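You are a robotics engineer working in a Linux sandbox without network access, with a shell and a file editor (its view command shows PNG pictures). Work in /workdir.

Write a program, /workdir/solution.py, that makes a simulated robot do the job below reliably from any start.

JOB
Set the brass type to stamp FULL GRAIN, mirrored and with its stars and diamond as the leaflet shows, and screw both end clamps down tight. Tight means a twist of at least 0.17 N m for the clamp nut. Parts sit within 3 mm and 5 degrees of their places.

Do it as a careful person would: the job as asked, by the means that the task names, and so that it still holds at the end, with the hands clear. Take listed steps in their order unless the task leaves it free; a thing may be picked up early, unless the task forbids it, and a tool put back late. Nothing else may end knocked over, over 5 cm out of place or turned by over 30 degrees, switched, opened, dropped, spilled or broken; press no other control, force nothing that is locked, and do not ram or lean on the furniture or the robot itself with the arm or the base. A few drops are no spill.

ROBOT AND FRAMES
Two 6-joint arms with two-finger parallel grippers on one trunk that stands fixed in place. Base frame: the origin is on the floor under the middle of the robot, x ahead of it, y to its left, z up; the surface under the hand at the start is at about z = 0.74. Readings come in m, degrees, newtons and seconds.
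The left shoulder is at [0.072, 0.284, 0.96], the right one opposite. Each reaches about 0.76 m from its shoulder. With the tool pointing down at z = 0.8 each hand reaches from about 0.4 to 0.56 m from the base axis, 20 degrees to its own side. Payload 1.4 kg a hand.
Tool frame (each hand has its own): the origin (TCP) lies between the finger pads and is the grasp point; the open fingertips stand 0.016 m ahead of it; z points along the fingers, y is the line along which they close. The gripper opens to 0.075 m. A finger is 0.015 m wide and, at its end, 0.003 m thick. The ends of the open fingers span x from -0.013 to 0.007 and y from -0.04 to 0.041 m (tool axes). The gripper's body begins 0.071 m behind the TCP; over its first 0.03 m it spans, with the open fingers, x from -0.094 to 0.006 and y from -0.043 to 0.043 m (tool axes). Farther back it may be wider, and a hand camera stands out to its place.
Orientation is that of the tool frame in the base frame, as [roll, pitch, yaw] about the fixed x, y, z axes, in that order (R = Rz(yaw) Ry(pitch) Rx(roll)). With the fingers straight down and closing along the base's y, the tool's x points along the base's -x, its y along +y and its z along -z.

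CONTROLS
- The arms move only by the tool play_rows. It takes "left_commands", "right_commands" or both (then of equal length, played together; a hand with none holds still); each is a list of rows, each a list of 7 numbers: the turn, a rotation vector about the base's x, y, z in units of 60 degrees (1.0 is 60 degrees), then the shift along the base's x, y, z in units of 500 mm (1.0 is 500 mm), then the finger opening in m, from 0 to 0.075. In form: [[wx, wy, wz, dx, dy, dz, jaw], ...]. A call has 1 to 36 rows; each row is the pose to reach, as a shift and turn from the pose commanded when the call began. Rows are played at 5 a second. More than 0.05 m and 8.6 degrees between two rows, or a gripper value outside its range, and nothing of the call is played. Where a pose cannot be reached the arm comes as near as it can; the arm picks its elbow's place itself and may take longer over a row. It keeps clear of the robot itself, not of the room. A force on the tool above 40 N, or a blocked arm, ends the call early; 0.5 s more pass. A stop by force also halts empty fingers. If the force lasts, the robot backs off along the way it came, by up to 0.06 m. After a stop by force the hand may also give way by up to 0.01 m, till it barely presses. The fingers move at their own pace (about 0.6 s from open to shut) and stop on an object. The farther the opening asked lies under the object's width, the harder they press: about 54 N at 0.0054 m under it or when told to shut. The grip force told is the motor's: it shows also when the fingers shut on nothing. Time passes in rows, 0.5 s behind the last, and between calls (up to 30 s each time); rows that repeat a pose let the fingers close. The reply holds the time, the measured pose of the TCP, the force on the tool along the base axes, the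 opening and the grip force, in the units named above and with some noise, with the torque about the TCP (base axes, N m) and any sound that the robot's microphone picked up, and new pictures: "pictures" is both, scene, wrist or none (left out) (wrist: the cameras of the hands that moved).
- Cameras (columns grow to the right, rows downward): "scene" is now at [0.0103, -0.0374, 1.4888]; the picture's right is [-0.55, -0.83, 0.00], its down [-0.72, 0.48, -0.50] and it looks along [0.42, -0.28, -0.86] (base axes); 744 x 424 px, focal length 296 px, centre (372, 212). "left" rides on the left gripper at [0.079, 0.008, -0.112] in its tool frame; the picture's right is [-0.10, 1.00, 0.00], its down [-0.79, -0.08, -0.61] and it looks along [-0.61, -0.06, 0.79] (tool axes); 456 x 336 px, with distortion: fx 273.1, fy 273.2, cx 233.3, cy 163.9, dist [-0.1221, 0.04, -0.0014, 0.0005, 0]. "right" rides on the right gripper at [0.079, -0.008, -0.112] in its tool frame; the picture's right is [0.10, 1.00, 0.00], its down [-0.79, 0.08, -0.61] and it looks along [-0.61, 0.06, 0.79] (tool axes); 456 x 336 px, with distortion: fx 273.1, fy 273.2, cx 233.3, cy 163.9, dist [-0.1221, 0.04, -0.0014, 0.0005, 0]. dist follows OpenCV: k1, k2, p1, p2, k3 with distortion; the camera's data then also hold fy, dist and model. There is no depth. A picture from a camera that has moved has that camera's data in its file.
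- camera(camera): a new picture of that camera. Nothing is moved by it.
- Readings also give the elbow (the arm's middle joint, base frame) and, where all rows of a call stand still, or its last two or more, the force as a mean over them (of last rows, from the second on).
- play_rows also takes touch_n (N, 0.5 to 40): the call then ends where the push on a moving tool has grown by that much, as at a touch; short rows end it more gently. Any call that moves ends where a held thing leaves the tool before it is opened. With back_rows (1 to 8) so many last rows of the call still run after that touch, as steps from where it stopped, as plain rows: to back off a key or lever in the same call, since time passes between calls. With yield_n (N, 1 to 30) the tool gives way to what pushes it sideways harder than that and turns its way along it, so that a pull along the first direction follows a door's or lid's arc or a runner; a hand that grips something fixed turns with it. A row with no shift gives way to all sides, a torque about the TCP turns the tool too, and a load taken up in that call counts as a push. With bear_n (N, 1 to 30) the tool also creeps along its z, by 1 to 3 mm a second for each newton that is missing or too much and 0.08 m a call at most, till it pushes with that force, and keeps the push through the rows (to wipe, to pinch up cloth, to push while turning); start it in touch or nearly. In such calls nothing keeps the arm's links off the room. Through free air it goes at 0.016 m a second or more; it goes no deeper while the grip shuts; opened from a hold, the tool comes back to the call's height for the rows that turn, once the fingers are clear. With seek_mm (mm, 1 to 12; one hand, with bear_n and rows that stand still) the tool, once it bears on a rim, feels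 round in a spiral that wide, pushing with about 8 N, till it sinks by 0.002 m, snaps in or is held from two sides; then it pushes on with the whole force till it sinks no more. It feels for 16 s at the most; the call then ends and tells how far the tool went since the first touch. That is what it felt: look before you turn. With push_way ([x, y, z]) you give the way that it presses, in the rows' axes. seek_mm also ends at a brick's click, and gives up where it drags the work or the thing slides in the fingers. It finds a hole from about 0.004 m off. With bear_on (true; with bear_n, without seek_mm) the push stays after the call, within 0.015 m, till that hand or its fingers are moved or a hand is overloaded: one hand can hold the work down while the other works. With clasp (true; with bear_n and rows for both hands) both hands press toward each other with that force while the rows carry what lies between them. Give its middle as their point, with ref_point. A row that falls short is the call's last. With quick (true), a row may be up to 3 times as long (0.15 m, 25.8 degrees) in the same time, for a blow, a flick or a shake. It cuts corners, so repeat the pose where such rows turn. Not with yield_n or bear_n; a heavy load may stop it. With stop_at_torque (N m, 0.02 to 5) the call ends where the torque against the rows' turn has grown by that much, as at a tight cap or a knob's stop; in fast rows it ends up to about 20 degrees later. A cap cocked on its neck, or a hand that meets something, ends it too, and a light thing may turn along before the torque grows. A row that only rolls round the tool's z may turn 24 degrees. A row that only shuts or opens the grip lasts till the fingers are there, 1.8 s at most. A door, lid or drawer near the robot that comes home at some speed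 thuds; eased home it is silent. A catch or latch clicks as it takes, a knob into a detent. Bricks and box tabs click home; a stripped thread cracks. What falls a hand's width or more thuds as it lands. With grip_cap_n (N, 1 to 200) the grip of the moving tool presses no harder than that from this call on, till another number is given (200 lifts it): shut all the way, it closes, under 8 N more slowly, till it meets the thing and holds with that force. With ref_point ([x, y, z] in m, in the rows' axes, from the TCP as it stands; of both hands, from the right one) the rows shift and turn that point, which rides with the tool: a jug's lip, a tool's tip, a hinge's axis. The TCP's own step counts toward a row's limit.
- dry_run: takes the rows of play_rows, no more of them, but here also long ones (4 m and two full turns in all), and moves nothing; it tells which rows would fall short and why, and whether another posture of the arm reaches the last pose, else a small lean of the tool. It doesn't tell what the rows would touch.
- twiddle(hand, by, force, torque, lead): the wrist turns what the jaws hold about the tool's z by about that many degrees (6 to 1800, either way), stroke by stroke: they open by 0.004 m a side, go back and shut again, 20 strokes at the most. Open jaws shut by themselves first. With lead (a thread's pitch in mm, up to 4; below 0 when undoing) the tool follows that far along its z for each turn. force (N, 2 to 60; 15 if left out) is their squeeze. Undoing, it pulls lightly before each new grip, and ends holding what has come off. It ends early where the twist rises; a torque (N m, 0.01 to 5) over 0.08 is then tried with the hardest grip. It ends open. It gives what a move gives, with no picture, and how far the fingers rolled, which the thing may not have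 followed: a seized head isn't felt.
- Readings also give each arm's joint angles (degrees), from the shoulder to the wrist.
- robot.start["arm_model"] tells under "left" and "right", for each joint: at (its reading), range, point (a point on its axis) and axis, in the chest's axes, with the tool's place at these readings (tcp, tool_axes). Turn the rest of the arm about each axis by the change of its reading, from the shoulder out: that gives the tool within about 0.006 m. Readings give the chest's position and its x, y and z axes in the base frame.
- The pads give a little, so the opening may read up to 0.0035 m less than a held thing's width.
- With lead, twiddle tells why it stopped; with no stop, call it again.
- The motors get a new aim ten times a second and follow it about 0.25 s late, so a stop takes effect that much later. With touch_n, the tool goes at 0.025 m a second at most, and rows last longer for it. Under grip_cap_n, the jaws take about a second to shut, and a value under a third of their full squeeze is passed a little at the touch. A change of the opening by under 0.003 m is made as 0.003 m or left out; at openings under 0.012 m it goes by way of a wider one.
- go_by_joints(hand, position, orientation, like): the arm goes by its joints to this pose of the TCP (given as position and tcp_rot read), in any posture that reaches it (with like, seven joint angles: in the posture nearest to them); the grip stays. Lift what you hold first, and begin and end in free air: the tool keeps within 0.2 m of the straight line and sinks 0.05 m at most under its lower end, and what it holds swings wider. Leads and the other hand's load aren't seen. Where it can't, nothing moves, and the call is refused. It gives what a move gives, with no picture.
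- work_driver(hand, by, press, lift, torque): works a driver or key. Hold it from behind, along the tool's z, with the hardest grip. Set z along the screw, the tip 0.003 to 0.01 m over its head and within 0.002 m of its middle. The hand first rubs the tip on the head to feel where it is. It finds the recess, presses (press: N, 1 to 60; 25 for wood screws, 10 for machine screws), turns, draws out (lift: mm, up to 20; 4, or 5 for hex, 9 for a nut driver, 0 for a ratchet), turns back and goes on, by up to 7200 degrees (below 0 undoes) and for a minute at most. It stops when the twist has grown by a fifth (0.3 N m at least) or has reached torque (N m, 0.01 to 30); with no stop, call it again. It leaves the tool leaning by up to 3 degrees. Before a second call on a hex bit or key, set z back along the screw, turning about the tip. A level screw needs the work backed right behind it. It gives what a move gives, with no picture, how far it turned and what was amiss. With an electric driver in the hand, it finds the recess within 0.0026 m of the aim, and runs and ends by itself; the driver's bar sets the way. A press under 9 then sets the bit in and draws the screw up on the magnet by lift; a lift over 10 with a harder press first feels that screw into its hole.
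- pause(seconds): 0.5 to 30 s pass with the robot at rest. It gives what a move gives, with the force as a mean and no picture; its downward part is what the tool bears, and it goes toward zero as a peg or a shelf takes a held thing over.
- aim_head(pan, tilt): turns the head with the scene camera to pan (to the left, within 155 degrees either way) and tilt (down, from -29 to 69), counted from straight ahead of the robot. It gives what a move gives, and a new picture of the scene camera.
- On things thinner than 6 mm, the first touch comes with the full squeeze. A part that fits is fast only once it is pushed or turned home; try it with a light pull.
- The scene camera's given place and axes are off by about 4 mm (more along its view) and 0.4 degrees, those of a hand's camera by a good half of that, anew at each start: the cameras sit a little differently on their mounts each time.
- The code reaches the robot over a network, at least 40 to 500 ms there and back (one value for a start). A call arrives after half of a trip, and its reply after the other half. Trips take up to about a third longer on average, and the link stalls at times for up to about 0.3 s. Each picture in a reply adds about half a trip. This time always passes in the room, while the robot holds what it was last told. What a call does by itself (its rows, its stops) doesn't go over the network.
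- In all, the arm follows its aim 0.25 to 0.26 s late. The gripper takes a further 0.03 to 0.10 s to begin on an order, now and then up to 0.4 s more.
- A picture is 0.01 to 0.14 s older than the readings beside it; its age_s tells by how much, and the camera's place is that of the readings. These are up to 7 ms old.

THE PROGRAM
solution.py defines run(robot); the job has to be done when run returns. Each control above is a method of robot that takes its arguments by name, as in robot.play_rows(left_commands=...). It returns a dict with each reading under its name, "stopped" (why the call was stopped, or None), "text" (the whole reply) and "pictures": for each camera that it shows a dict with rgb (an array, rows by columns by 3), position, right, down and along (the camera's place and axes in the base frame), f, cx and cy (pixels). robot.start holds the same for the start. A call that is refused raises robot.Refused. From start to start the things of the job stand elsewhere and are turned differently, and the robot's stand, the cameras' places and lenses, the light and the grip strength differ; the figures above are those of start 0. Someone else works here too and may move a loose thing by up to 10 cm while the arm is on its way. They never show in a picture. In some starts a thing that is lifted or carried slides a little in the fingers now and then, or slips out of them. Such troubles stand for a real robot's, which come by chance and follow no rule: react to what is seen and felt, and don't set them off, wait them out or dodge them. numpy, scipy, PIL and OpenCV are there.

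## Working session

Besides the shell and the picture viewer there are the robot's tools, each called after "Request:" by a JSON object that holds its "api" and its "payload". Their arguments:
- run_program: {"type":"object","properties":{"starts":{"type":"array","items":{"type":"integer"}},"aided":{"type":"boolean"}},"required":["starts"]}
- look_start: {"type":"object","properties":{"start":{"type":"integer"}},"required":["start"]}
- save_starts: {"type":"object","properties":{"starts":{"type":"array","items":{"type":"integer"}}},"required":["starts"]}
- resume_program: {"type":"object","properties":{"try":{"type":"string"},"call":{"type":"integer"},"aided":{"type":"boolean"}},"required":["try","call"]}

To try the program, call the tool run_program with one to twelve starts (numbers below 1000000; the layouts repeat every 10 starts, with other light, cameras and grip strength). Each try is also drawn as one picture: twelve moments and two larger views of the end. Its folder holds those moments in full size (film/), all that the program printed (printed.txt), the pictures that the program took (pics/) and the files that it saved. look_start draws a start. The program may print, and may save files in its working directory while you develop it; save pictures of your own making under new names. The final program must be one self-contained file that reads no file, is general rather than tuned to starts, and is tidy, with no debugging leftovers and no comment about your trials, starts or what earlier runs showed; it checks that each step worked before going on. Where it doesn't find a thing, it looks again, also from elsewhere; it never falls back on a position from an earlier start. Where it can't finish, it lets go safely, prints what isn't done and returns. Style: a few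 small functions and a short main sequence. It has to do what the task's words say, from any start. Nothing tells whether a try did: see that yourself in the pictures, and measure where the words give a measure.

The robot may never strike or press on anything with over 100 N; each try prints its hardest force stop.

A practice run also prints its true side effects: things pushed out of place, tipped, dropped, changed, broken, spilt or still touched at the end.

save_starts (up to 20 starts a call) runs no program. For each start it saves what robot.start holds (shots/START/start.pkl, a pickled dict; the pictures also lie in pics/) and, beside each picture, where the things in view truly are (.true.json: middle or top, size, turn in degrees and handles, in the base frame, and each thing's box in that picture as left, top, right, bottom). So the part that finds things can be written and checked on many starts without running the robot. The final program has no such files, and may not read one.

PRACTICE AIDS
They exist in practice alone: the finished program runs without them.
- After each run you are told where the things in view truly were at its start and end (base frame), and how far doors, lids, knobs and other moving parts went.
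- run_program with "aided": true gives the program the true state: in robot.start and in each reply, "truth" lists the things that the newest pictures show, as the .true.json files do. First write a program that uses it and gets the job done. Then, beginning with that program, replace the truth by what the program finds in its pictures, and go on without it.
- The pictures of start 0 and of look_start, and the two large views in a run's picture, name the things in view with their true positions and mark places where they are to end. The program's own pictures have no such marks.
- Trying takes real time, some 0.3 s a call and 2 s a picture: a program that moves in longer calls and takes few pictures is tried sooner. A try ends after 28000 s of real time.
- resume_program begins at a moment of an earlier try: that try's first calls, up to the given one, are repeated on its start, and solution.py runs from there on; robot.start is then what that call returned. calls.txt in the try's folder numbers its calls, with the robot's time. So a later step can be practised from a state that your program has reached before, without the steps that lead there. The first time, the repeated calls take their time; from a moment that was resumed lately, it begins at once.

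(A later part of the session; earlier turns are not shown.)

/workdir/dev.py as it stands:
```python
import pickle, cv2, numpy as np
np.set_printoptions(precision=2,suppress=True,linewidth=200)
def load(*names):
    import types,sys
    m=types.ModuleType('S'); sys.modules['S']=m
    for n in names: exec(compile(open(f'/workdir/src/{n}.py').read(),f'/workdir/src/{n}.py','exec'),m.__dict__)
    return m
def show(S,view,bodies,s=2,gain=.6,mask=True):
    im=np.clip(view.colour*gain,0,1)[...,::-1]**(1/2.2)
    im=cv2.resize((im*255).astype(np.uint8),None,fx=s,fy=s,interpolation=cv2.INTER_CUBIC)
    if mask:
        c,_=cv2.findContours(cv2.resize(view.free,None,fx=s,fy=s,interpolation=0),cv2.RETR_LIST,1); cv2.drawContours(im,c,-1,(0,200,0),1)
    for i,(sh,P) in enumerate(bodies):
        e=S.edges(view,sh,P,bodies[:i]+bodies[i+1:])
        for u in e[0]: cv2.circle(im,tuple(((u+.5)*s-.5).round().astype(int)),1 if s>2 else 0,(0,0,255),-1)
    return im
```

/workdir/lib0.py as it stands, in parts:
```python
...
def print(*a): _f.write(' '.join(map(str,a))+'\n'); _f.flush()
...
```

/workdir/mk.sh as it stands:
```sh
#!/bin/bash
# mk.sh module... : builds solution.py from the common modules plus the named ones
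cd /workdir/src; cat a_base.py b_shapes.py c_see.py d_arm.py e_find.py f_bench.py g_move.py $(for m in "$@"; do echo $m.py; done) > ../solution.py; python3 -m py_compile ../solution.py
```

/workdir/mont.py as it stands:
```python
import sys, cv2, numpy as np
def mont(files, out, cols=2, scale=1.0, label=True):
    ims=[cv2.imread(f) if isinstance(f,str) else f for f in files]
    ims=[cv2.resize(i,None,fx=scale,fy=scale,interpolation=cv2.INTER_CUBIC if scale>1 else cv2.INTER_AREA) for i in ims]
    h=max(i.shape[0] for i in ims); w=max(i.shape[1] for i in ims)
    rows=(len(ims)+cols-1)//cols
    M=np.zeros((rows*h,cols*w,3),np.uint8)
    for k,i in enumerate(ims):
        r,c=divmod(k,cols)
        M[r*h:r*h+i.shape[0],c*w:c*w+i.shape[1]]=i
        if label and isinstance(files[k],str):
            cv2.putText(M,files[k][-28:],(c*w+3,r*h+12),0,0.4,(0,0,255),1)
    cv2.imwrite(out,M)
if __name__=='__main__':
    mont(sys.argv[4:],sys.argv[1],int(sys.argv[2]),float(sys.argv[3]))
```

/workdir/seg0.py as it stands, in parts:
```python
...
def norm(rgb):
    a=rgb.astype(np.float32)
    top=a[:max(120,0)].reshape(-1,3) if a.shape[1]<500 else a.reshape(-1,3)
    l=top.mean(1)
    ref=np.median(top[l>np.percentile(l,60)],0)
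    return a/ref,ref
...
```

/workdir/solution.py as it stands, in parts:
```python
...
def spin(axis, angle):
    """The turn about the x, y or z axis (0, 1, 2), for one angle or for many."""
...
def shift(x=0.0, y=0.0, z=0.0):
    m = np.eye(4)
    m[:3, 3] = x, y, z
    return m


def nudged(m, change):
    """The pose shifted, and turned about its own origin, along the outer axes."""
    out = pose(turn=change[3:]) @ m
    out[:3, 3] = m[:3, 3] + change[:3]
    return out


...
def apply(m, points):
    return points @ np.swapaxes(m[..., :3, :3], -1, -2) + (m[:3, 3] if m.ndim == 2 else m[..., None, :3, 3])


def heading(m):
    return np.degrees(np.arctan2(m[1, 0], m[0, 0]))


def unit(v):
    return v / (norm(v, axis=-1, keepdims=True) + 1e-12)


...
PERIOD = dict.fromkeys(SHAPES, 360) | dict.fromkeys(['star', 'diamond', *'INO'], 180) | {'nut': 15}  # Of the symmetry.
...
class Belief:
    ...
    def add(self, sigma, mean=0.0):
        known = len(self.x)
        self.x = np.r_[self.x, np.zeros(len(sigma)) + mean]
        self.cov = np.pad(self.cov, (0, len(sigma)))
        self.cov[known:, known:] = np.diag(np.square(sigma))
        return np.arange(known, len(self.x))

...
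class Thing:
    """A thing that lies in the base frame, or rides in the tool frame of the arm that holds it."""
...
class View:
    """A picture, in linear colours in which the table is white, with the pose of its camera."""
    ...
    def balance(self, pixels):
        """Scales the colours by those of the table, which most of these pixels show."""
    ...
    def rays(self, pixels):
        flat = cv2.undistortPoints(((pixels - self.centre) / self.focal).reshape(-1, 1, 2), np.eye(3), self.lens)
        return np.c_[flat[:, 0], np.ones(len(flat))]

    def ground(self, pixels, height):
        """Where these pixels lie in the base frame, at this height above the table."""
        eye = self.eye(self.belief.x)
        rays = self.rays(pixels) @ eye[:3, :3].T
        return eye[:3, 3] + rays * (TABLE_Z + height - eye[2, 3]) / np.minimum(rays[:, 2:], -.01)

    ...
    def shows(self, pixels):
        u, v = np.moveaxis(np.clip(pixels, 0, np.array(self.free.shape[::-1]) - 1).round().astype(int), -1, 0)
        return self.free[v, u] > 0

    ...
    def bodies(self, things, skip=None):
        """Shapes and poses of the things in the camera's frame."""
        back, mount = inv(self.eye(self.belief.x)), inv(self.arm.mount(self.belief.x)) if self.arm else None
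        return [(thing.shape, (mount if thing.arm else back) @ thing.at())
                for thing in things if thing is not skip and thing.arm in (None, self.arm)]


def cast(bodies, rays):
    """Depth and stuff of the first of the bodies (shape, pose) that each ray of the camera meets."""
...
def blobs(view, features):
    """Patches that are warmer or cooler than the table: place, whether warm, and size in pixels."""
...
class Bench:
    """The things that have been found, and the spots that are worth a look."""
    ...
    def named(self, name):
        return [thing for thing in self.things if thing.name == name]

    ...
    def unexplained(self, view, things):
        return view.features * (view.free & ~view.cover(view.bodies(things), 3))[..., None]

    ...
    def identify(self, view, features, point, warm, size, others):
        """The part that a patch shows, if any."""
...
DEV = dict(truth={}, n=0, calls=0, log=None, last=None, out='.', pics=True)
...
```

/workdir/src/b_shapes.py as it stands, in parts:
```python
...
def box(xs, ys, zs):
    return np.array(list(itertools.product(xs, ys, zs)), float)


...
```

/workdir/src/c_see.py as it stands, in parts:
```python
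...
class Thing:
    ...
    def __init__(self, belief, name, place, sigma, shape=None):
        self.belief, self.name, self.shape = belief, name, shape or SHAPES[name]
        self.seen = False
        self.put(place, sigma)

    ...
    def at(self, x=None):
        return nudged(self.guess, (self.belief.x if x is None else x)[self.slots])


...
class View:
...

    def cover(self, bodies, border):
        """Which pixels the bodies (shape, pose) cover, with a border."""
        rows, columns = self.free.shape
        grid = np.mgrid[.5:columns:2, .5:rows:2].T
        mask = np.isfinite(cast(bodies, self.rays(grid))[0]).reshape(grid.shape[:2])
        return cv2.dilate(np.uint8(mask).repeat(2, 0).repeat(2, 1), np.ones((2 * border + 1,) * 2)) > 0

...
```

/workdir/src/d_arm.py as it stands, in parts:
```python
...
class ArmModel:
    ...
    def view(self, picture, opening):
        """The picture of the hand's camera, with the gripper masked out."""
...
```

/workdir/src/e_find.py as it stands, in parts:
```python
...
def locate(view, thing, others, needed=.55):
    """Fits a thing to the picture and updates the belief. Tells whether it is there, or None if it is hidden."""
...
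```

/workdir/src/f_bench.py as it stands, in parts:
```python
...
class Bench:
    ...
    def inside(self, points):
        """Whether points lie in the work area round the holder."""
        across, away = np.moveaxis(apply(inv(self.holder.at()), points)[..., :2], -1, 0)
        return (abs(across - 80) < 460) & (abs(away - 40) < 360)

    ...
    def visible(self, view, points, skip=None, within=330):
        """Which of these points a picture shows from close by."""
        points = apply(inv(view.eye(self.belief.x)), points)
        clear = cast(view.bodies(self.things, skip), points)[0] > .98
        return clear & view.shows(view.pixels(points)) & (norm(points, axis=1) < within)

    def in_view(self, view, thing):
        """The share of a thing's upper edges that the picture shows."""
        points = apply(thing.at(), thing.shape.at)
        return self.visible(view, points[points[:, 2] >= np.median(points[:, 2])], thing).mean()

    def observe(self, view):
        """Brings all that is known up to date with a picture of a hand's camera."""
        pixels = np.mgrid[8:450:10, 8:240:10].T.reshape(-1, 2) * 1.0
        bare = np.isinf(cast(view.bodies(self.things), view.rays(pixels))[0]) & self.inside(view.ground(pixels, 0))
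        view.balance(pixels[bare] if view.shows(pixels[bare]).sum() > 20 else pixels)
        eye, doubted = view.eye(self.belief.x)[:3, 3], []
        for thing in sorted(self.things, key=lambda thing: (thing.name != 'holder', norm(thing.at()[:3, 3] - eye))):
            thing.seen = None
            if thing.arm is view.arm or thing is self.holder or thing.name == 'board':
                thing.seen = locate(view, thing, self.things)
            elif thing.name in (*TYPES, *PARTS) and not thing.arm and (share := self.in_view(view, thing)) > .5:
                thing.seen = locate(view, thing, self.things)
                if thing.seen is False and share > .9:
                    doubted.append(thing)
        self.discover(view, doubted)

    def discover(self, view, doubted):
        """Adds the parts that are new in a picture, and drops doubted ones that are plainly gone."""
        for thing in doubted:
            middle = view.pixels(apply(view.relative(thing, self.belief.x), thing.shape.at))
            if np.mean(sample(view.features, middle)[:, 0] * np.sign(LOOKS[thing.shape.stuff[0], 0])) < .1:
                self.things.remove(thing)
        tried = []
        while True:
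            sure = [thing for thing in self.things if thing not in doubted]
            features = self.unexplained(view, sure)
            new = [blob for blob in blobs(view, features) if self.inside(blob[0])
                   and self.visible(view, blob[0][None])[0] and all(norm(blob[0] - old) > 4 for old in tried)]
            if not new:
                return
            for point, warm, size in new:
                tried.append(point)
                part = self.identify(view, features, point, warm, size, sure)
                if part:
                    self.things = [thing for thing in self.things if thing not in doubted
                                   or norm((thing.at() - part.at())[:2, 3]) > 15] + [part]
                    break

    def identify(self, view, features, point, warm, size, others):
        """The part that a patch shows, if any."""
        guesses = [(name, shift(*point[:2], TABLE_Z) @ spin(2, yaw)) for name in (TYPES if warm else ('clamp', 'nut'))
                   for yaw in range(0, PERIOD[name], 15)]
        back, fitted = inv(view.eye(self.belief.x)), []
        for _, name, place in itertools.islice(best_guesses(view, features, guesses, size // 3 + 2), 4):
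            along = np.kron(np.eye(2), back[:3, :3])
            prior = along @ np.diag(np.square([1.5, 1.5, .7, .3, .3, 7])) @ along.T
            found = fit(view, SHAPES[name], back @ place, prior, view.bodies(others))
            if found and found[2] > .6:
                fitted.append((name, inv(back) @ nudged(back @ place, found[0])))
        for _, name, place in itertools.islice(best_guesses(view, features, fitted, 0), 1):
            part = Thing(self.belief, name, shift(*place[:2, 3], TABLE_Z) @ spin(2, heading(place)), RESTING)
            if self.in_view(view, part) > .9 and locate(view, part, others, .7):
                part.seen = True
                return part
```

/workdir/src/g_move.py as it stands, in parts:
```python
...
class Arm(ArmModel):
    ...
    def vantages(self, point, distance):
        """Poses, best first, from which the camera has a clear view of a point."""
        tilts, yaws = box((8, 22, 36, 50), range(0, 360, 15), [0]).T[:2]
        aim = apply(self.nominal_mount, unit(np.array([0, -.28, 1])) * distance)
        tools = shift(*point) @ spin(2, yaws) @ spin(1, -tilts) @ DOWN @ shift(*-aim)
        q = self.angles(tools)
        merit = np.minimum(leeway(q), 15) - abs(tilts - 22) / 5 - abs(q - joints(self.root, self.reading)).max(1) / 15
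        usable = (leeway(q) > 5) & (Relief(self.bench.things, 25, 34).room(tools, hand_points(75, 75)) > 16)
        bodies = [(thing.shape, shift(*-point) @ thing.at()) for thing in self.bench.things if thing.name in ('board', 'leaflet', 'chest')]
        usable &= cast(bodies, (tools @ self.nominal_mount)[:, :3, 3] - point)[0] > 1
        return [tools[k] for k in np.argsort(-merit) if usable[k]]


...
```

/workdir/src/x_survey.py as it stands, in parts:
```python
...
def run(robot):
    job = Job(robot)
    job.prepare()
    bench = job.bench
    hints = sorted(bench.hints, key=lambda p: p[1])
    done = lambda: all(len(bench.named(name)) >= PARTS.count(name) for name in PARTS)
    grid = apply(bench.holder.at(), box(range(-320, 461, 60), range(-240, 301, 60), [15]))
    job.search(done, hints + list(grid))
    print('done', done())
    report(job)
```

View /workdir/v/a.png

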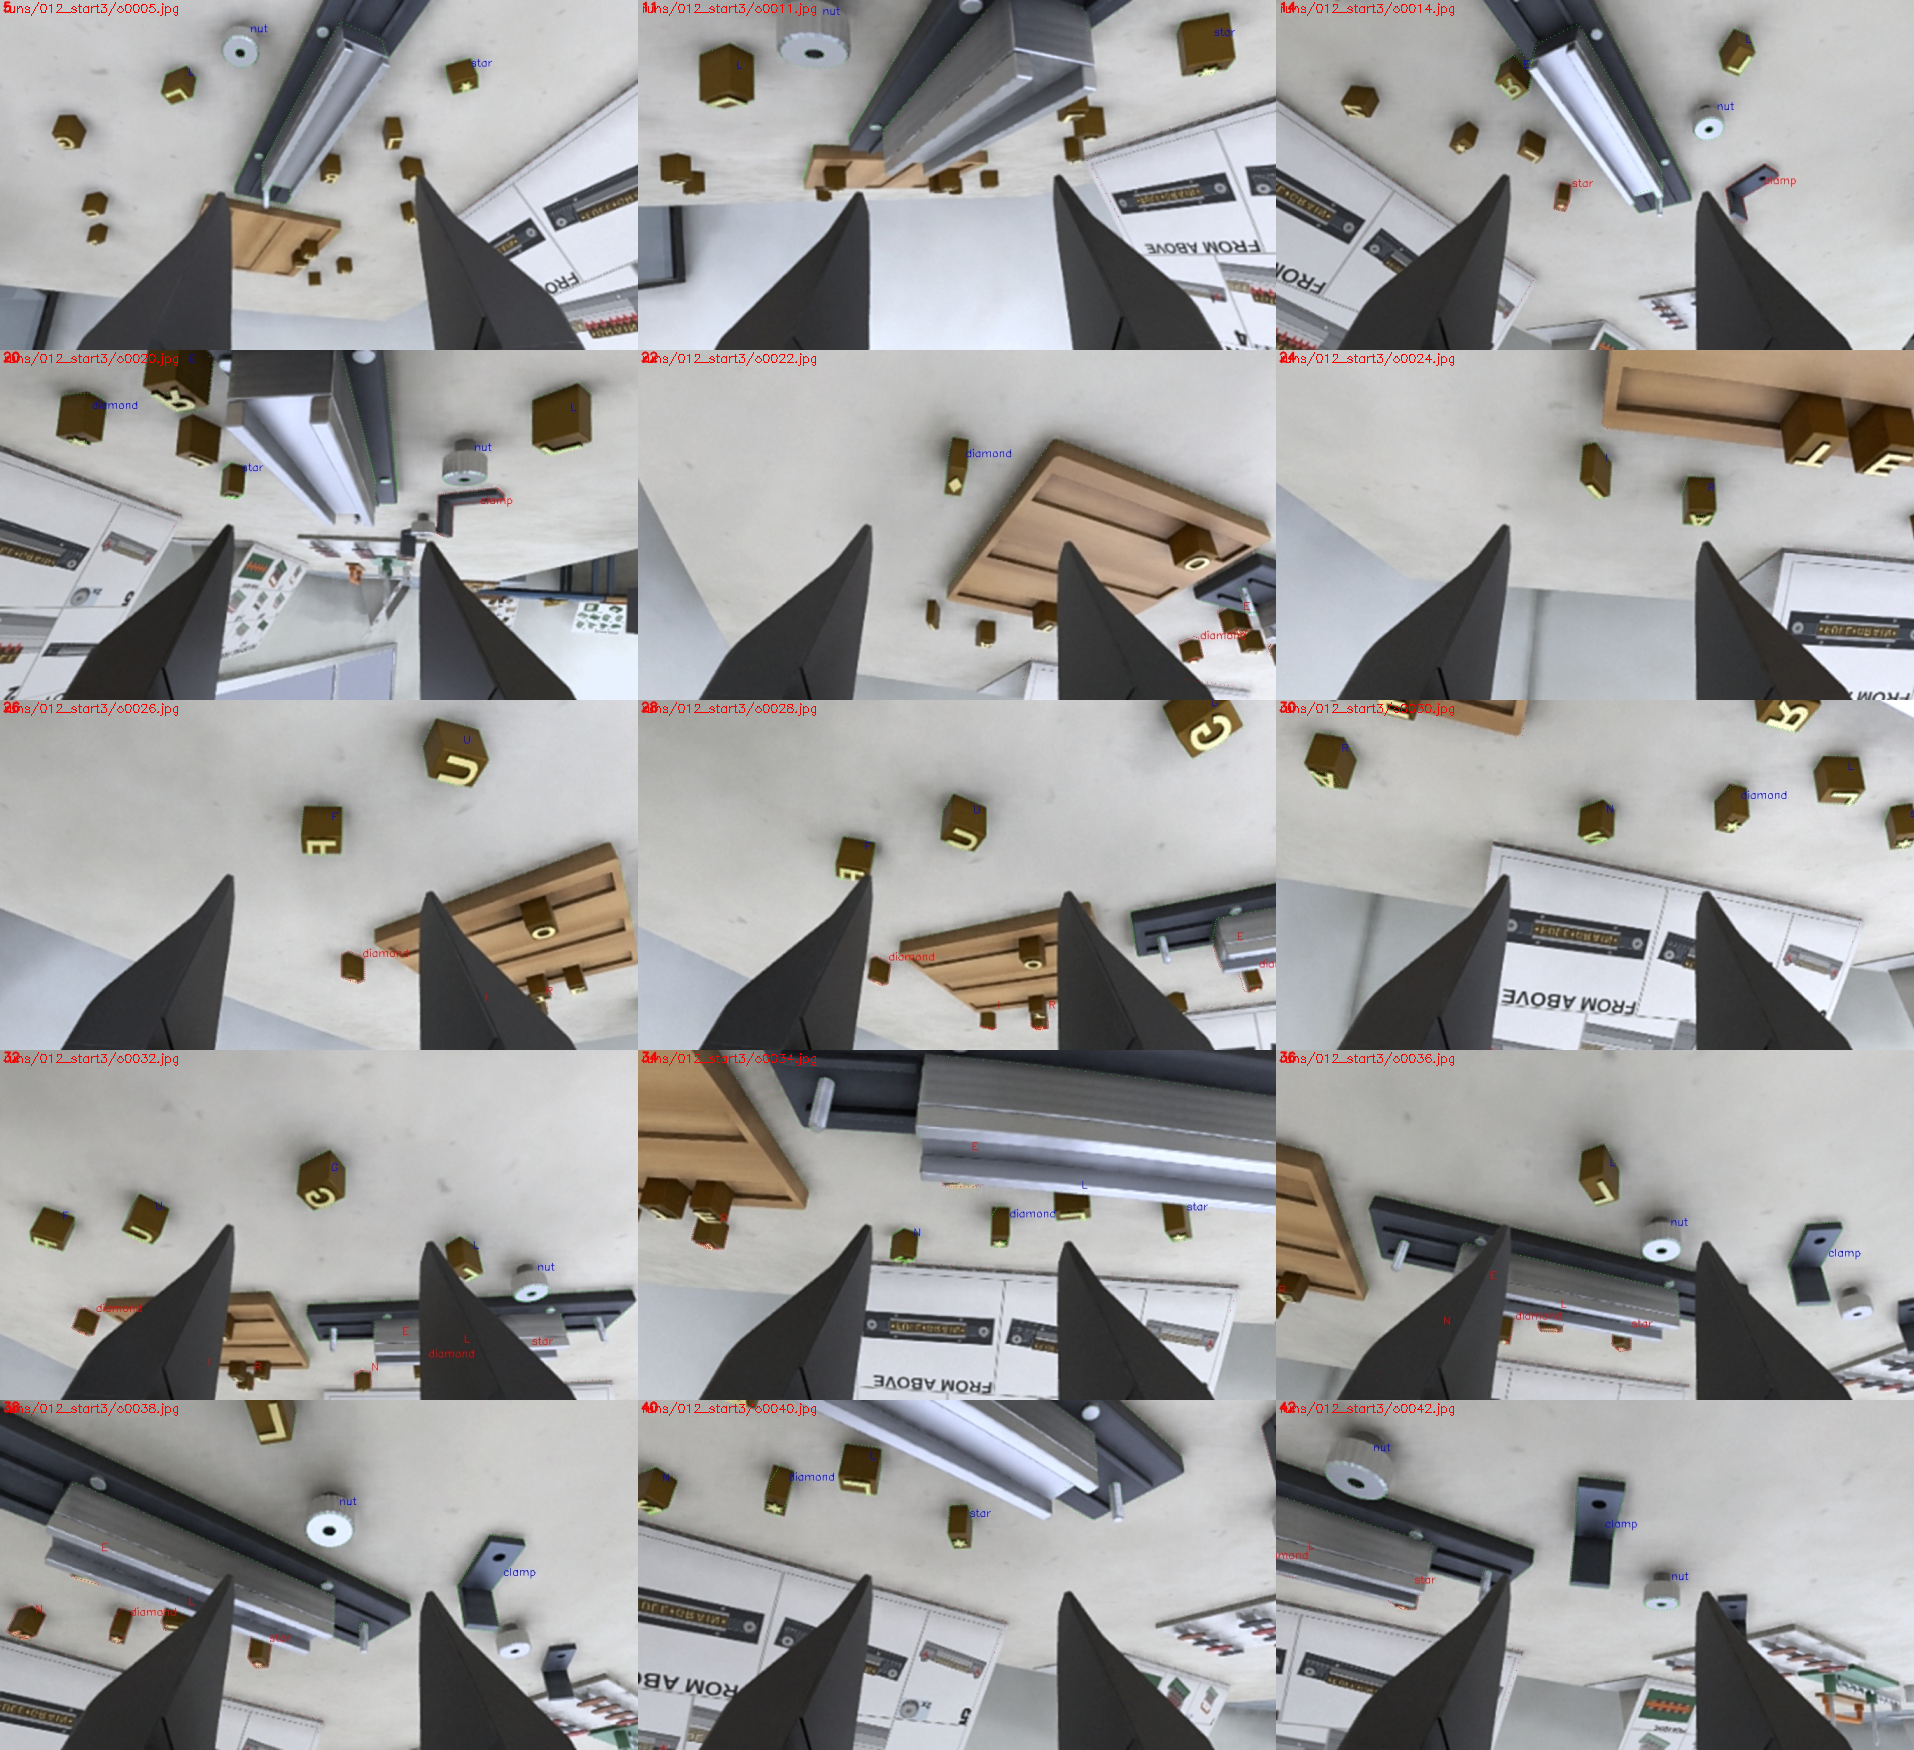

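```bash
cd /workdir; python3 - <<'E'
p='src/g_move.py'; s=open(p).read()
s=s.replace("box((8, 22, 36, 50), range(0, 360, 15), [0])","box(range(-24, 37, 12), range(0, 360, 15), [0])").replace("abs(tilts - 22) / 5","abs(tilts + 12) / 3")
open(p,'w').write(s)
p='src/f_bench.py'; s=open(p).read()
s=s.replace('''                if thing.seen is False and share > .9:
''','''                if share > .9 and (not thing.seen or view.clarity(thing.at()[:3, 3]) > 1.15 * thing.clarity):
''')
s=s.replace('''                   and self.visible(view, blob[0][None])[0] and all''','''                   and view.clarity(blob[0]) > .7 and all''')
s=s.replace('''            if self.in_view(view, part) > .9 and locate(view, part, others, .7):
                part.seen = True
''','''            if self.inside(place[:3, 3]) and self.in_view(view, part) > .9 and locate(view, part, others, .7):
                part.seen, part.clarity = True, view.clarity(point)
''')
open(p,'w').write(s)
p='src/c_see.py'; s=open(p).read()
s=s.replace("        self.seen = False\n","        self.seen, self.clarity = None, np.inf\n")
s=s.replace('''    def cover(self''','''    def clarity(self, point):
        """How many pixels a millimetre of a level face there takes up, at the least."""
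        sight = self.eye(self.belief.x)[:3, 3] - point
        return self.focal[0] * sight[2] / (sight @ sight)

    def cover(self''')
open(p,'w').write(s)
p='src/x_survey.py'; s=open(p).read()
s=s.replace("hints + list(grid))","hints + list(grid)[:0])")
open(p,'w').write(s)
E
./mk.sh x_survey z_dev
```

```text
(no output)
```

Request:
{"api": "run_program", "payload": {"starts": [3,6,4], "aided": true}}

```text
start 3: the program ran to its end; ended at 138 s after 47 calls; force stops 0; side effects: none; picture: runs/013_start3/film.png
truly, at the start (base frame, m): star type middle [0.611, 0.107, 0.752], turned -45.0 degrees; letter f type middle [0.353, -0.252, 0.752], turned 140.0 degrees; letter u type middle [0.353, -0.18, 0.752], turned 128.0 degrees; letter l type middle [0.416, 0.015, 0.752], turned 135.0 degrees; letter l type middle [0.597, 0.032, 0.752], turned -156.0 degrees; diamond type middle [0.493, -0.338, 0.752], turned -80.0 degrees; letter g type middle [0.336, -0.067, 0.752], turned 25.0 degrees; letter r type middle [0.567, -0.033, 0.752], turned 8.0 degrees; letter a type middle [0.694, -0.236, 0.752], turned -83.0 degrees; letter i type middle [0.672, -0.297, 0.752], turned 120.0 degrees; letter n type middle [0.695, -0.074, 0.752], turned 55.0 degrees; star type middle [0.646, -0.003, 0.752], turned 96.0 degrees; end clamp middle [0.466, 0.336, 0.757], turned -126.0 degrees; end clamp middle [0.429, 0.173, 0.757], turned -151.0 degrees; clamp nut middle [0.449, 0.067, 0.751], turned -95.0 degrees; clamp nut middle [0.465, 0.253, 0.751], turned 9.0 degrees
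truly, at the end (base frame, m): star type middle [0.611, 0.107, 0.752], turned -45.0 degrees; letter f type middle [0.353, -0.252, 0.752], turned 140.0 degrees; letter u type middle [0.353, -0.18, 0.752], turned 128.0 degrees; letter l type middle [0.416, 0.015, 0.752], turned 135.0 degrees; letter l type middle [0.597, 0.032, 0.752], turned -156.0 degrees; diamond type middle [0.493, -0.338, 0.752], turned -80.0 degrees; letter g type middle [0.336, -0.067, 0.752], turned 25.0 degrees; letter r type middle [0.567, -0.033, 0.752], turned 8.0 degrees; letter a type middle [0.694, -0.236, 0.752], turned -83.0 degrees; letter i type middle [0.672, -0.297, 0.752], turned 120.0 degrees; letter n type middle [0.695, -0.074, 0.752], turned 55.0 degrees; star type middle [0.646, -0.003, 0.752], turned 96.0 degrees; end clamp middle [0.466, 0.336, 0.757], turned -126.0 degrees; end clamp middle [0.429, 0.173, 0.757], turned -151.0 degrees; clamp nut middle [0.449, 0.067, 0.751], turned -95.0 degrees; clamp nut middle [0.465, 0.253, 0.751], turned 9.0 degrees
done False

start 6: the program ran to its end; ended at 113 s after 43 calls; force stops 0; side effects: none; picture: runs/013_start6/film.png
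truly, at the start (base frame, m): star type middle [0.617, 0.022, 0.752], turned 5.0 degrees; letter f type middle [0.567, -0.01, 0.752], turned 24.0 degrees; letter u type middle [0.617, -0.244, 0.752], turned 112.0 degrees; letter l type middle [0.541, 0.094, 0.752], turned 119.0 degrees; letter l type middle [0.39, 0.083, 0.752], turned 138.0 degrees; diamond type middle [0.532, 0.18, 0.752], turned 112.0 degrees; letter g type middle [0.386, -0.068, 0.752], turned -100.0 degrees; letter r type middle [0.624, -0.142, 0.752], turned -31.0 degrees; letter a type middle [0.512, -0.093, 0.752], turned -153.0 degrees; letter i type middle [0.72, -0.214, 0.752], turned -80.0 degrees; letter n type middle [0.25, -0.224, 0.752], turned -4.0 degrees; star type middle [0.366, -0.349, 0.752], turned 36.0 degrees; end clamp middle [0.369, 0.193, 0.757], turned -89.0 degrees; end clamp middle [0.625, -0.044, 0.757], turned 97.0 degrees; clamp nut middle [0.379, -0.018, 0.751], turned 162.0 degrees; clamp nut middle [0.522, 0.237, 0.751], turned 141.0 degrees
truly, at the end (base frame, m): star type middle [0.617, 0.022, 0.752], turned 5.0 degrees; letter f type middle [0.567, -0.01, 0.752], turned 24.0 degrees; letter u type middle [0.617, -0.244, 0.752], turned 112.0 degrees; letter l type middle [0.541, 0.094, 0.752], turned 119.0 degrees; letter l type middle [0.39, 0.083, 0.752], turned 138.0 degrees; diamond type middle [0.532, 0.18, 0.752], turned 112.0 degrees; letter g type middle [0.386, -0.068, 0.752], turned -100.0 degrees; letter r type middle [0.624, -0.142, 0.752], turned -31.0 degrees; letter a type middle [0.512, -0.093, 0.752], turned -153.0 degrees; letter i type middle [0.72, -0.214, 0.752], turned -80.0 degrees; letter n type middle [0.25, -0.224, 0.752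], turned -4.0 degrees; star type middle [0.366, -0.349, 0.752], turned 36.0 degrees; end clamp middle [0.369, 0.193, 0.757], turned -89.0 degrees; end clamp middle [0.625, -0.044, 0.757], turned 97.0 degrees; clamp nut middle [0.379, -0.018, 0.751], turned 162.0 degrees; clamp nut middle [0.522, 0.237, 0.751], turned 141.0 degrees
done False

start 4: the program ran to its end; ended at 100 s after 36 calls; force stops 0; side effects: none; picture: runs/013_start4/film.png
truly, at the start (base frame, m): star type middle [0.085, -0.542, 0.752], turned 28.0 degrees; letter u type middle [0.354, -0.408, 0.752], turned -67.0 degrees; letter l type middle [0.354, -0.194, 0.752], turned -22.0 degrees; letter l type middle [0.243, -0.213, 0.752], turned 112.0 degrees; diamond type middle [0.359, -0.516, 0.752], turned 163.0 degrees; letter g type middle [0.428, -0.475, 0.752], turned 60.0 degrees; letter r type middle [0.564, -0.356, 0.752], turned -86.0 degrees; letter a type middle [0.284, -0.299, 0.752], turned -139.0 degrees; letter i type middle [0.231, -0.33, 0.752], turned 40.0 degrees; star type middle [0.223, -0.166, 0.752], turned 174.0 degrees; end clamp middle [0.656, -0.111, 0.757], turned 43.0 degrees; end clamp middle [0.445, -0.354, 0.757], turned -3.0 degrees; clamp nut middle [0.5, -0.294, 0.751], turned -175.0 degrees; clamp nut middle [0.51, -0.098, 0.751], turned 47.0 degrees; letter e type middle [0.28, -0.485, 0.761], turned -133.0 degrees; letter t type middle [0.259, -0.508, 0.761], turned -133.0 degrees
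truly, at the end (base frame, m): star type middle [0.085, -0.542, 0.752], turned 28.0 degrees; letter f type middle [0.215, -0.695, 0.752], turned -15.0 degrees; letter u type middle [0.354, -0.408, 0.752], turned -67.0 degrees; letter l type middle [0.354, -0.194, 0.752], turned -22.0 degrees; letter l type middle [0.243, -0.213, 0.752], turned 112.0 degrees; diamond type middle [0.359, -0.516, 0.752], turned 163.0 degrees; letter g type middle [0.428, -0.475, 0.752], turned 60.0 degrees; letter r type middle [0.564, -0.356, 0.752], turned -86.0 degrees; letter a type middle [0.284, -0.299, 0.752], turned -139.0 degrees; letter i type middle [0.231, -0.33, 0.752], turned 40.0 degrees; letter n type middle [0.143, -0.543, 0.752], turned -17.0 degrees; star type middle [0.223, -0.166, 0.752], turned 174.0 degrees; end clamp middle [0.656, -0.111, 0.757], turned 43.0 degrees; end clamp middle [0.445, -0.354, 0.757], turned -3.0 degrees; clamp nut middle [0.5, -0.294, 0.751], turned -175.0 degrees; clamp nut middle [0.51, -0.098, 0.751], turned 47.0 degrees
done False
```

```bash
cd /workdir; for s in 3 6 4; do grep look runs/013_start$s/out.txt | sed -E 's/\([^)]*,(-?[0-9]+)\)/(\1)/g' | cut -c1-150; done;  python3 mont.py v/a.png 3 .7 $(ls runs/013_start3/o0*.jpg | sed -n '9,20p') $(ls runs/013_start6/o0*.jpg | sed -n '9,14p')
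```

```text
[5] look left 0.9s holder board
[7] look left 2.2s holder +R(-1) +L(1) +star(-0) +L(-1)
[10] look left 0.4s holder board R(0) L(0) L(-0) +clamp(1)
[12] look left 0.5s holder board R(0) L(-0) star(0) L(0) +nut(7)
[15] look right 0.3s holder R(-0) L(-0)
[17] look right 0.2s holder board L(0) nut(-7)
[19] look right 0.2s holder board star(-0) L(0) clamp(1) nut(-7)
[21] look right 1.1s holder board nut(-7) +star(1)
[23] look right 1.5s board +diamond(1) +F(1) +I(1)
[25] look right 0.1s board I(1)
[27] look right 0.6s board +U(-0)
[29] look right 0.2s holder R(-0) star(-0) L(-0)
[31] look right 0.6s holder +G(-0)
[33] look right 0.8s holder clamp(1) nut(7) G(-0) +L(-0) -L
[36] look right 0.9s holder R(-1) star(-1) L(-0) star(1)
[39] look right 0.6s holder clamp(1) nut(-7) L(0)
[42] look right 0.2s holder clamp(1)
[44] look right 0.1s holder clamp(1)
[47] look left 0.6s +clamp(0) +nut(-5)
[5] look left 1.2s holder board +L(0) +L(0)
[7] look left 1.9s holder +F(1) +star(1) +nut(2)
[9] look left 0.9s holder board L(1) F(1)
[11] look left 0.3s holder board L(0) F(0) nut?(2)
[14] look right 0.8s holder board L(0) nut(2)
[16] look right 1.4s holder board star(1) nut(2) +L(1) +A(0) -L
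[18] look right 1.5s holder board L(0) L(0) +diamond(1) +G(0)
[20] look right 0.3s holder L(0) F(0) L(0) A(-1)
[22] look right 1.0s board +star(0)
[24] look right 1.5s board +I(0) +U(1)
[26] look right 0.6s board +N(-0)
[28] look right 0.9s I(0) +N(-30)
[30] look right 0.8s F(0) star(1) I(1) +R(-1) -N
[32] look right 1.1s holder board F(-0) star(1) +A(0) -A
[34] look right 0.9s holder nut(3) L(0) +G(-1) -G
[36] look right 0.9s holder nut(3) +L(-0) -L
[39] look right 1.1s holder star(1) L(0) diamond(1)
[41] look right 0.4s holder diamond(0) +clamp(0)
[43] look right 0.1s diamond(0)
[5] look left 0.8s holder board +L(-0)
[7] look left 0.7s holder board
[9] look left 0.2s holder board
[12] look right 1.3s holder board
[14] look right 2.0s holder board +U(-1) +L(-0) +I(-0) -L
[16] look right 1.8s holder +N(-52) +nut(-7)
[18] look right 0.2s holder U(-1) L(-1) nut(-7)
[20] look right 1.1s board +diamond(0)
[22] look right 1.4s holder board diamond(0) +U(-1) +G(-1) -U
[24] look right 1.0s G(-1) +R(-0)
[26] look right 0.8s holder board nut?(-7) diamond(0) U(-1) R(-0) +clamp(-1)
[28] look right 2.2s holder board? L(-1) +E +I(1) +A(-0) -I -N
[30] look right 0.2s holder board L(-1) diamond?(-0) I(1) A(-0)
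[32] look right 0.6s holder board E I(0) +star(0)
[34] look right 0.3s +clamp(-1)
[36] look right 0.4s holder clamp(-1) +nut(-4)
```

View /workdir/v/a.png

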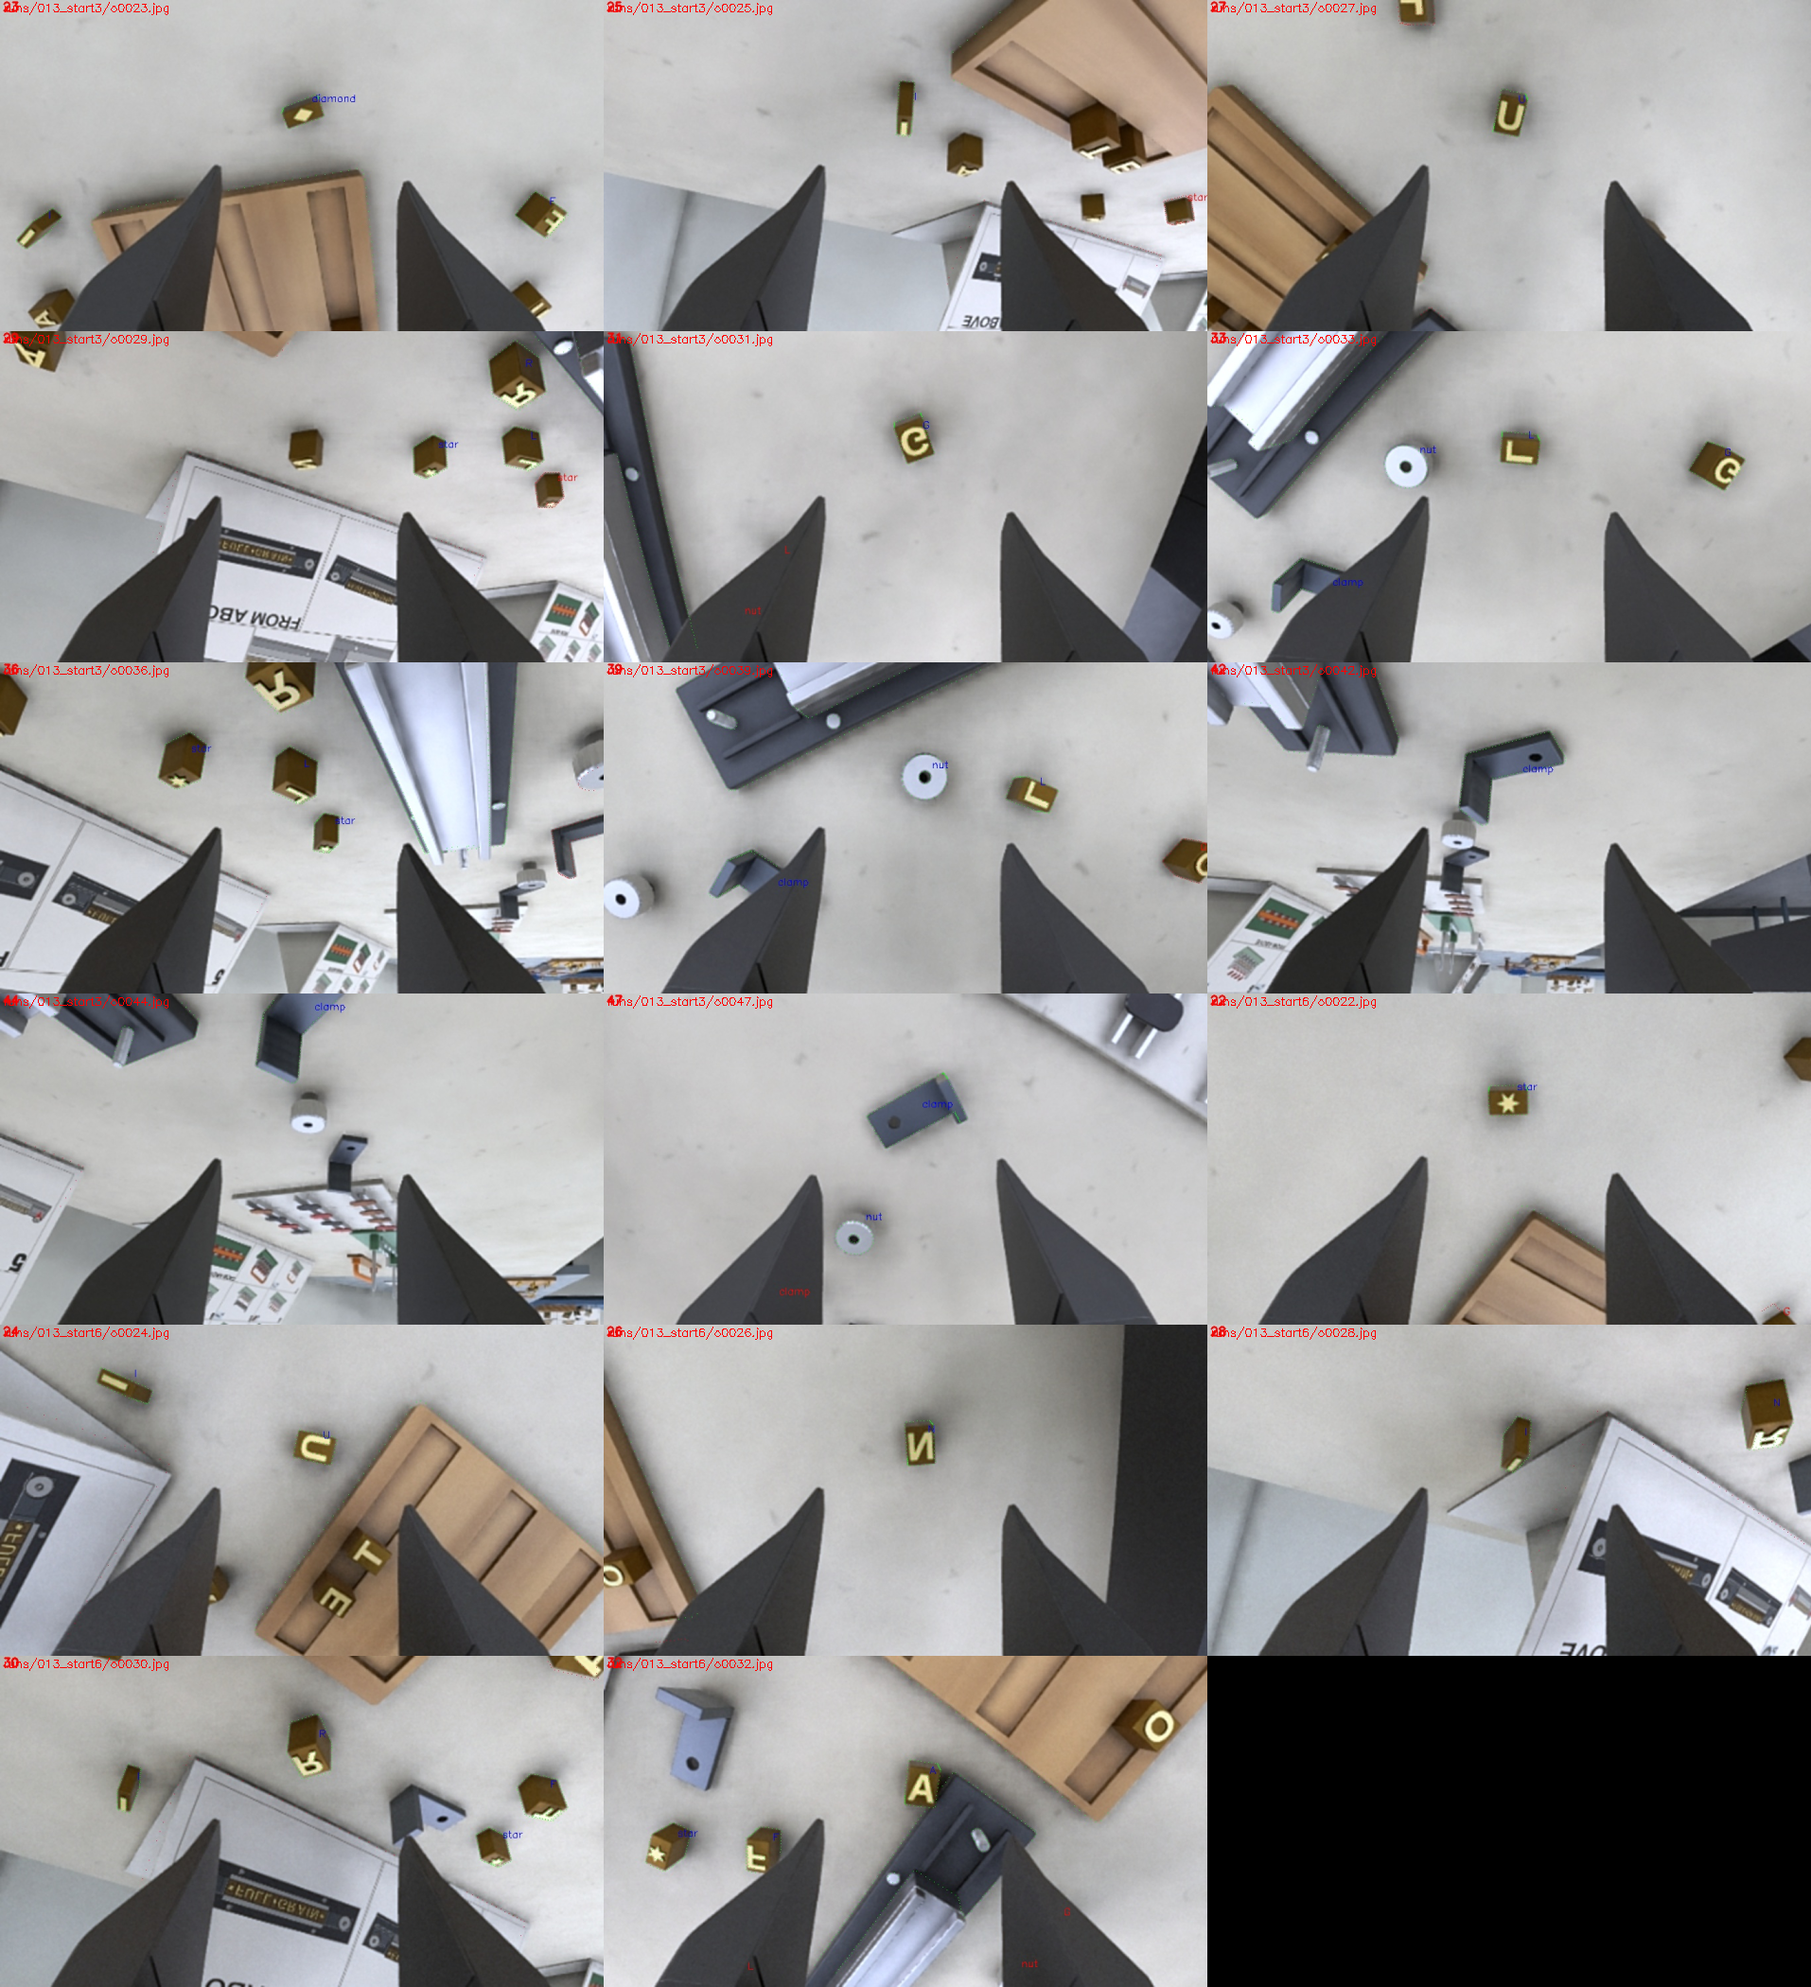

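```bash
cd /workdir; cat > dump.py <<'E'
import sys,pickle,os,types,numpy as np
os.makedirs('ds',exist_ok=True)
for run in sys.argv[1:]:
    m=types.ModuleType('S'); sys.modules['S']=m; exec(compile(open(f'runs/{run}/solution.py').read(),'s','exec'),m.__dict__)
    m.DEV['out']='rp'; m.DEV['pics']=False; calls=pickle.load(open(f'runs/{run}/calls.pkl','rb')); data=[]; ob=m.Bench.observe
    allt={}
    for c in calls:
        for t in c[2].get('truth') or (): allt[(t['name'],tuple(t['centre']))]=t
    def f(self,view):
        ob(self,view)
        data.append(dict(pic=calls[m.DEV['calls']][2]['pictures'][view.arm.side],eye=view.eye(self.belief.x),free=view.free.copy(),big=[(t.name,t.at()) for t in self.things if t.shape.radius>40],truth=list(allt.values()),id=f"{run}:{m.DEV['calls']}"))
    m.Bench.observe=f
    try: m.run(None,calls)
    except SystemExit as e: print(e)
    pickle.dump(data,open(f'ds/{run}.pkl','wb')); print(run,len(data))
E
python3 dump.py 013_start3 013_start6 013_start4 & python3 dump.py 012_start3 012_start0; wait
cat > t12.py <<'E'
from dev import *
import glob,sys,time
from multiprocessing import Pool
from mont import mont
cv2.setNumThreads(1)
S=load('a_base','b_shapes','c_see','d_arm','e_find','f_bench'); globals().update({k:v for k,v in vars(S).items() if k[0]!='_'})
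def tname(n): return {'end clamp': 'clamp', 'clamp nut': 'nut', 'star type': 'star', 'diamond type': 'diamond'}.get(n, n[7].upper() if n.startswith('letter') else n)
def one(d):
    B=Bench(); B.things=[Thing(B.belief,n,P,[0]*6) for n,P in d['big']]; B.holder=B.named('holder')[0]
    sl=B.belief.add([.3,.3,.3,.1,.1,.1]); v=View(B.belief,d['pic'],lambda x:nudged(d['eye'],x[sl]),sl); v.free=d['free']
    pixels = np.mgrid[8:450:10, 8:240:10].T.reshape(-1, 2) * 1.0
    bare = np.isinf(cast(v.bodies(B.things), v.rays(pixels))[0]) & B.inside(v.ground(pixels, 0)); v.balance(pixels[bare] if v.shows(pixels[bare]).sum() > 20 else pixels)
    f=B.unexplained(v,B.things); res=[]
    for p,w,sz in blobs(v,f):
        c=v.clarity(p)
        if not B.inside(p) or c<.55: continue
        T=min(d['truth'],key=lambda t:norm(np.array(t['centre'][:2])*1000-p[:2])); dist=norm(np.array(T['centre'][:2])*1000-p[:2])
        t0=time.time(); part=B.identify(v,f,p,w,sz,B.things); t0=time.time()-t0; n=tname(T['name']) if dist<28 else None
        vis=B.in_view(v,Thing(B.belief,n,shift(*p[:2],740)@spin(2,T['yaw']),[0]*6)) if n else 0
        if part is None: r='miss' if n and vis>.95 else 'skip'
        else: r='ok' if part.name==n and abs((heading(part.at())-T['yaw']+PERIOD[n]/2)%PERIOD[n]-PERIOD[n]/2)<8 else 'wrong'
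        u=np.int32(v.pixels(apply(inv(d['eye']),p[None]))[0]); crop=cv2.resize(cv2.copyMakeBorder(d['pic']['rgb'][...,::-1],40,40,40,40,0)[u[1]:u[1]+80,u[0]:u[0]+80],(160,160),interpolation=cv2.INTER_CUBIC)
        cv2.putText(crop,f"{n}>{part and part.name} {c:.2f}",(2,12),0,.45,(0,0,255),1)
        res.append((r,c,np.degrees(np.arccos(unit(d['eye'][:3,3]-p)[2])),n,d['id'],crop,t0,getattr(part,'info',None)))
    return res
if __name__=='__main__':
    D=[d for f in sorted(glob.glob('ds/*.pkl')) for d in pickle.load(open(f,'rb'))[:32]]
    R=sum(Pool(2).map(one,D),[]); pickle.dump(R,open('v/R.pkl','wb'))
    for lo,hi in((.55,.7),(.7,.85),(.85,1),(1,1.2),(1.2,9)):
        print(lo,hi,{k:sum(r[0]==k and lo<=r[1]<hi for r in R) for k in('ok','wrong','miss','skip')})
    print('time',np.mean([r[6] for r in R]))
    mont([r[5] for r in sorted(R,key=lambda r:(r[0]!='wrong',-r[1])) if r[0] in('wrong','miss') and r[1]>.7][:48],'v/a.png',12)
E
time python3 t12.py
```

```text
done False
013_start3 19
done False
013_start6 19
done False
013_start4 16
done False
012_start3 67
done False
012_start0 68
0.55 0.7 {'ok': np.int64(33), 'wrong': np.int64(2), 'miss': np.int64(11), 'skip': np.int64(36)}
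0.7 0.85 {'ok': np.int64(42), 'wrong': np.int64(8), 'miss': np.int64(8), 'skip': np.int64(24)}
0.85 1 {'ok': np.int64(30), 'wrong': np.int64(1), 'miss': np.int64(4), 'skip': np.int64(14)}
1 1.2 {'ok': np.int64(20), 'wrong': np.int64(2), 'miss': np.int64(2), 'skip': np.int64(13)}
1.2 9 {'ok': np.int64(25), 'wrong': np.int64(0), 'miss': np.int64(2), 'skip': np.int64(8)}
time 0.45069832048918074
real	1m16.052s
user	2m22.822s
sys	0m1.190s
```

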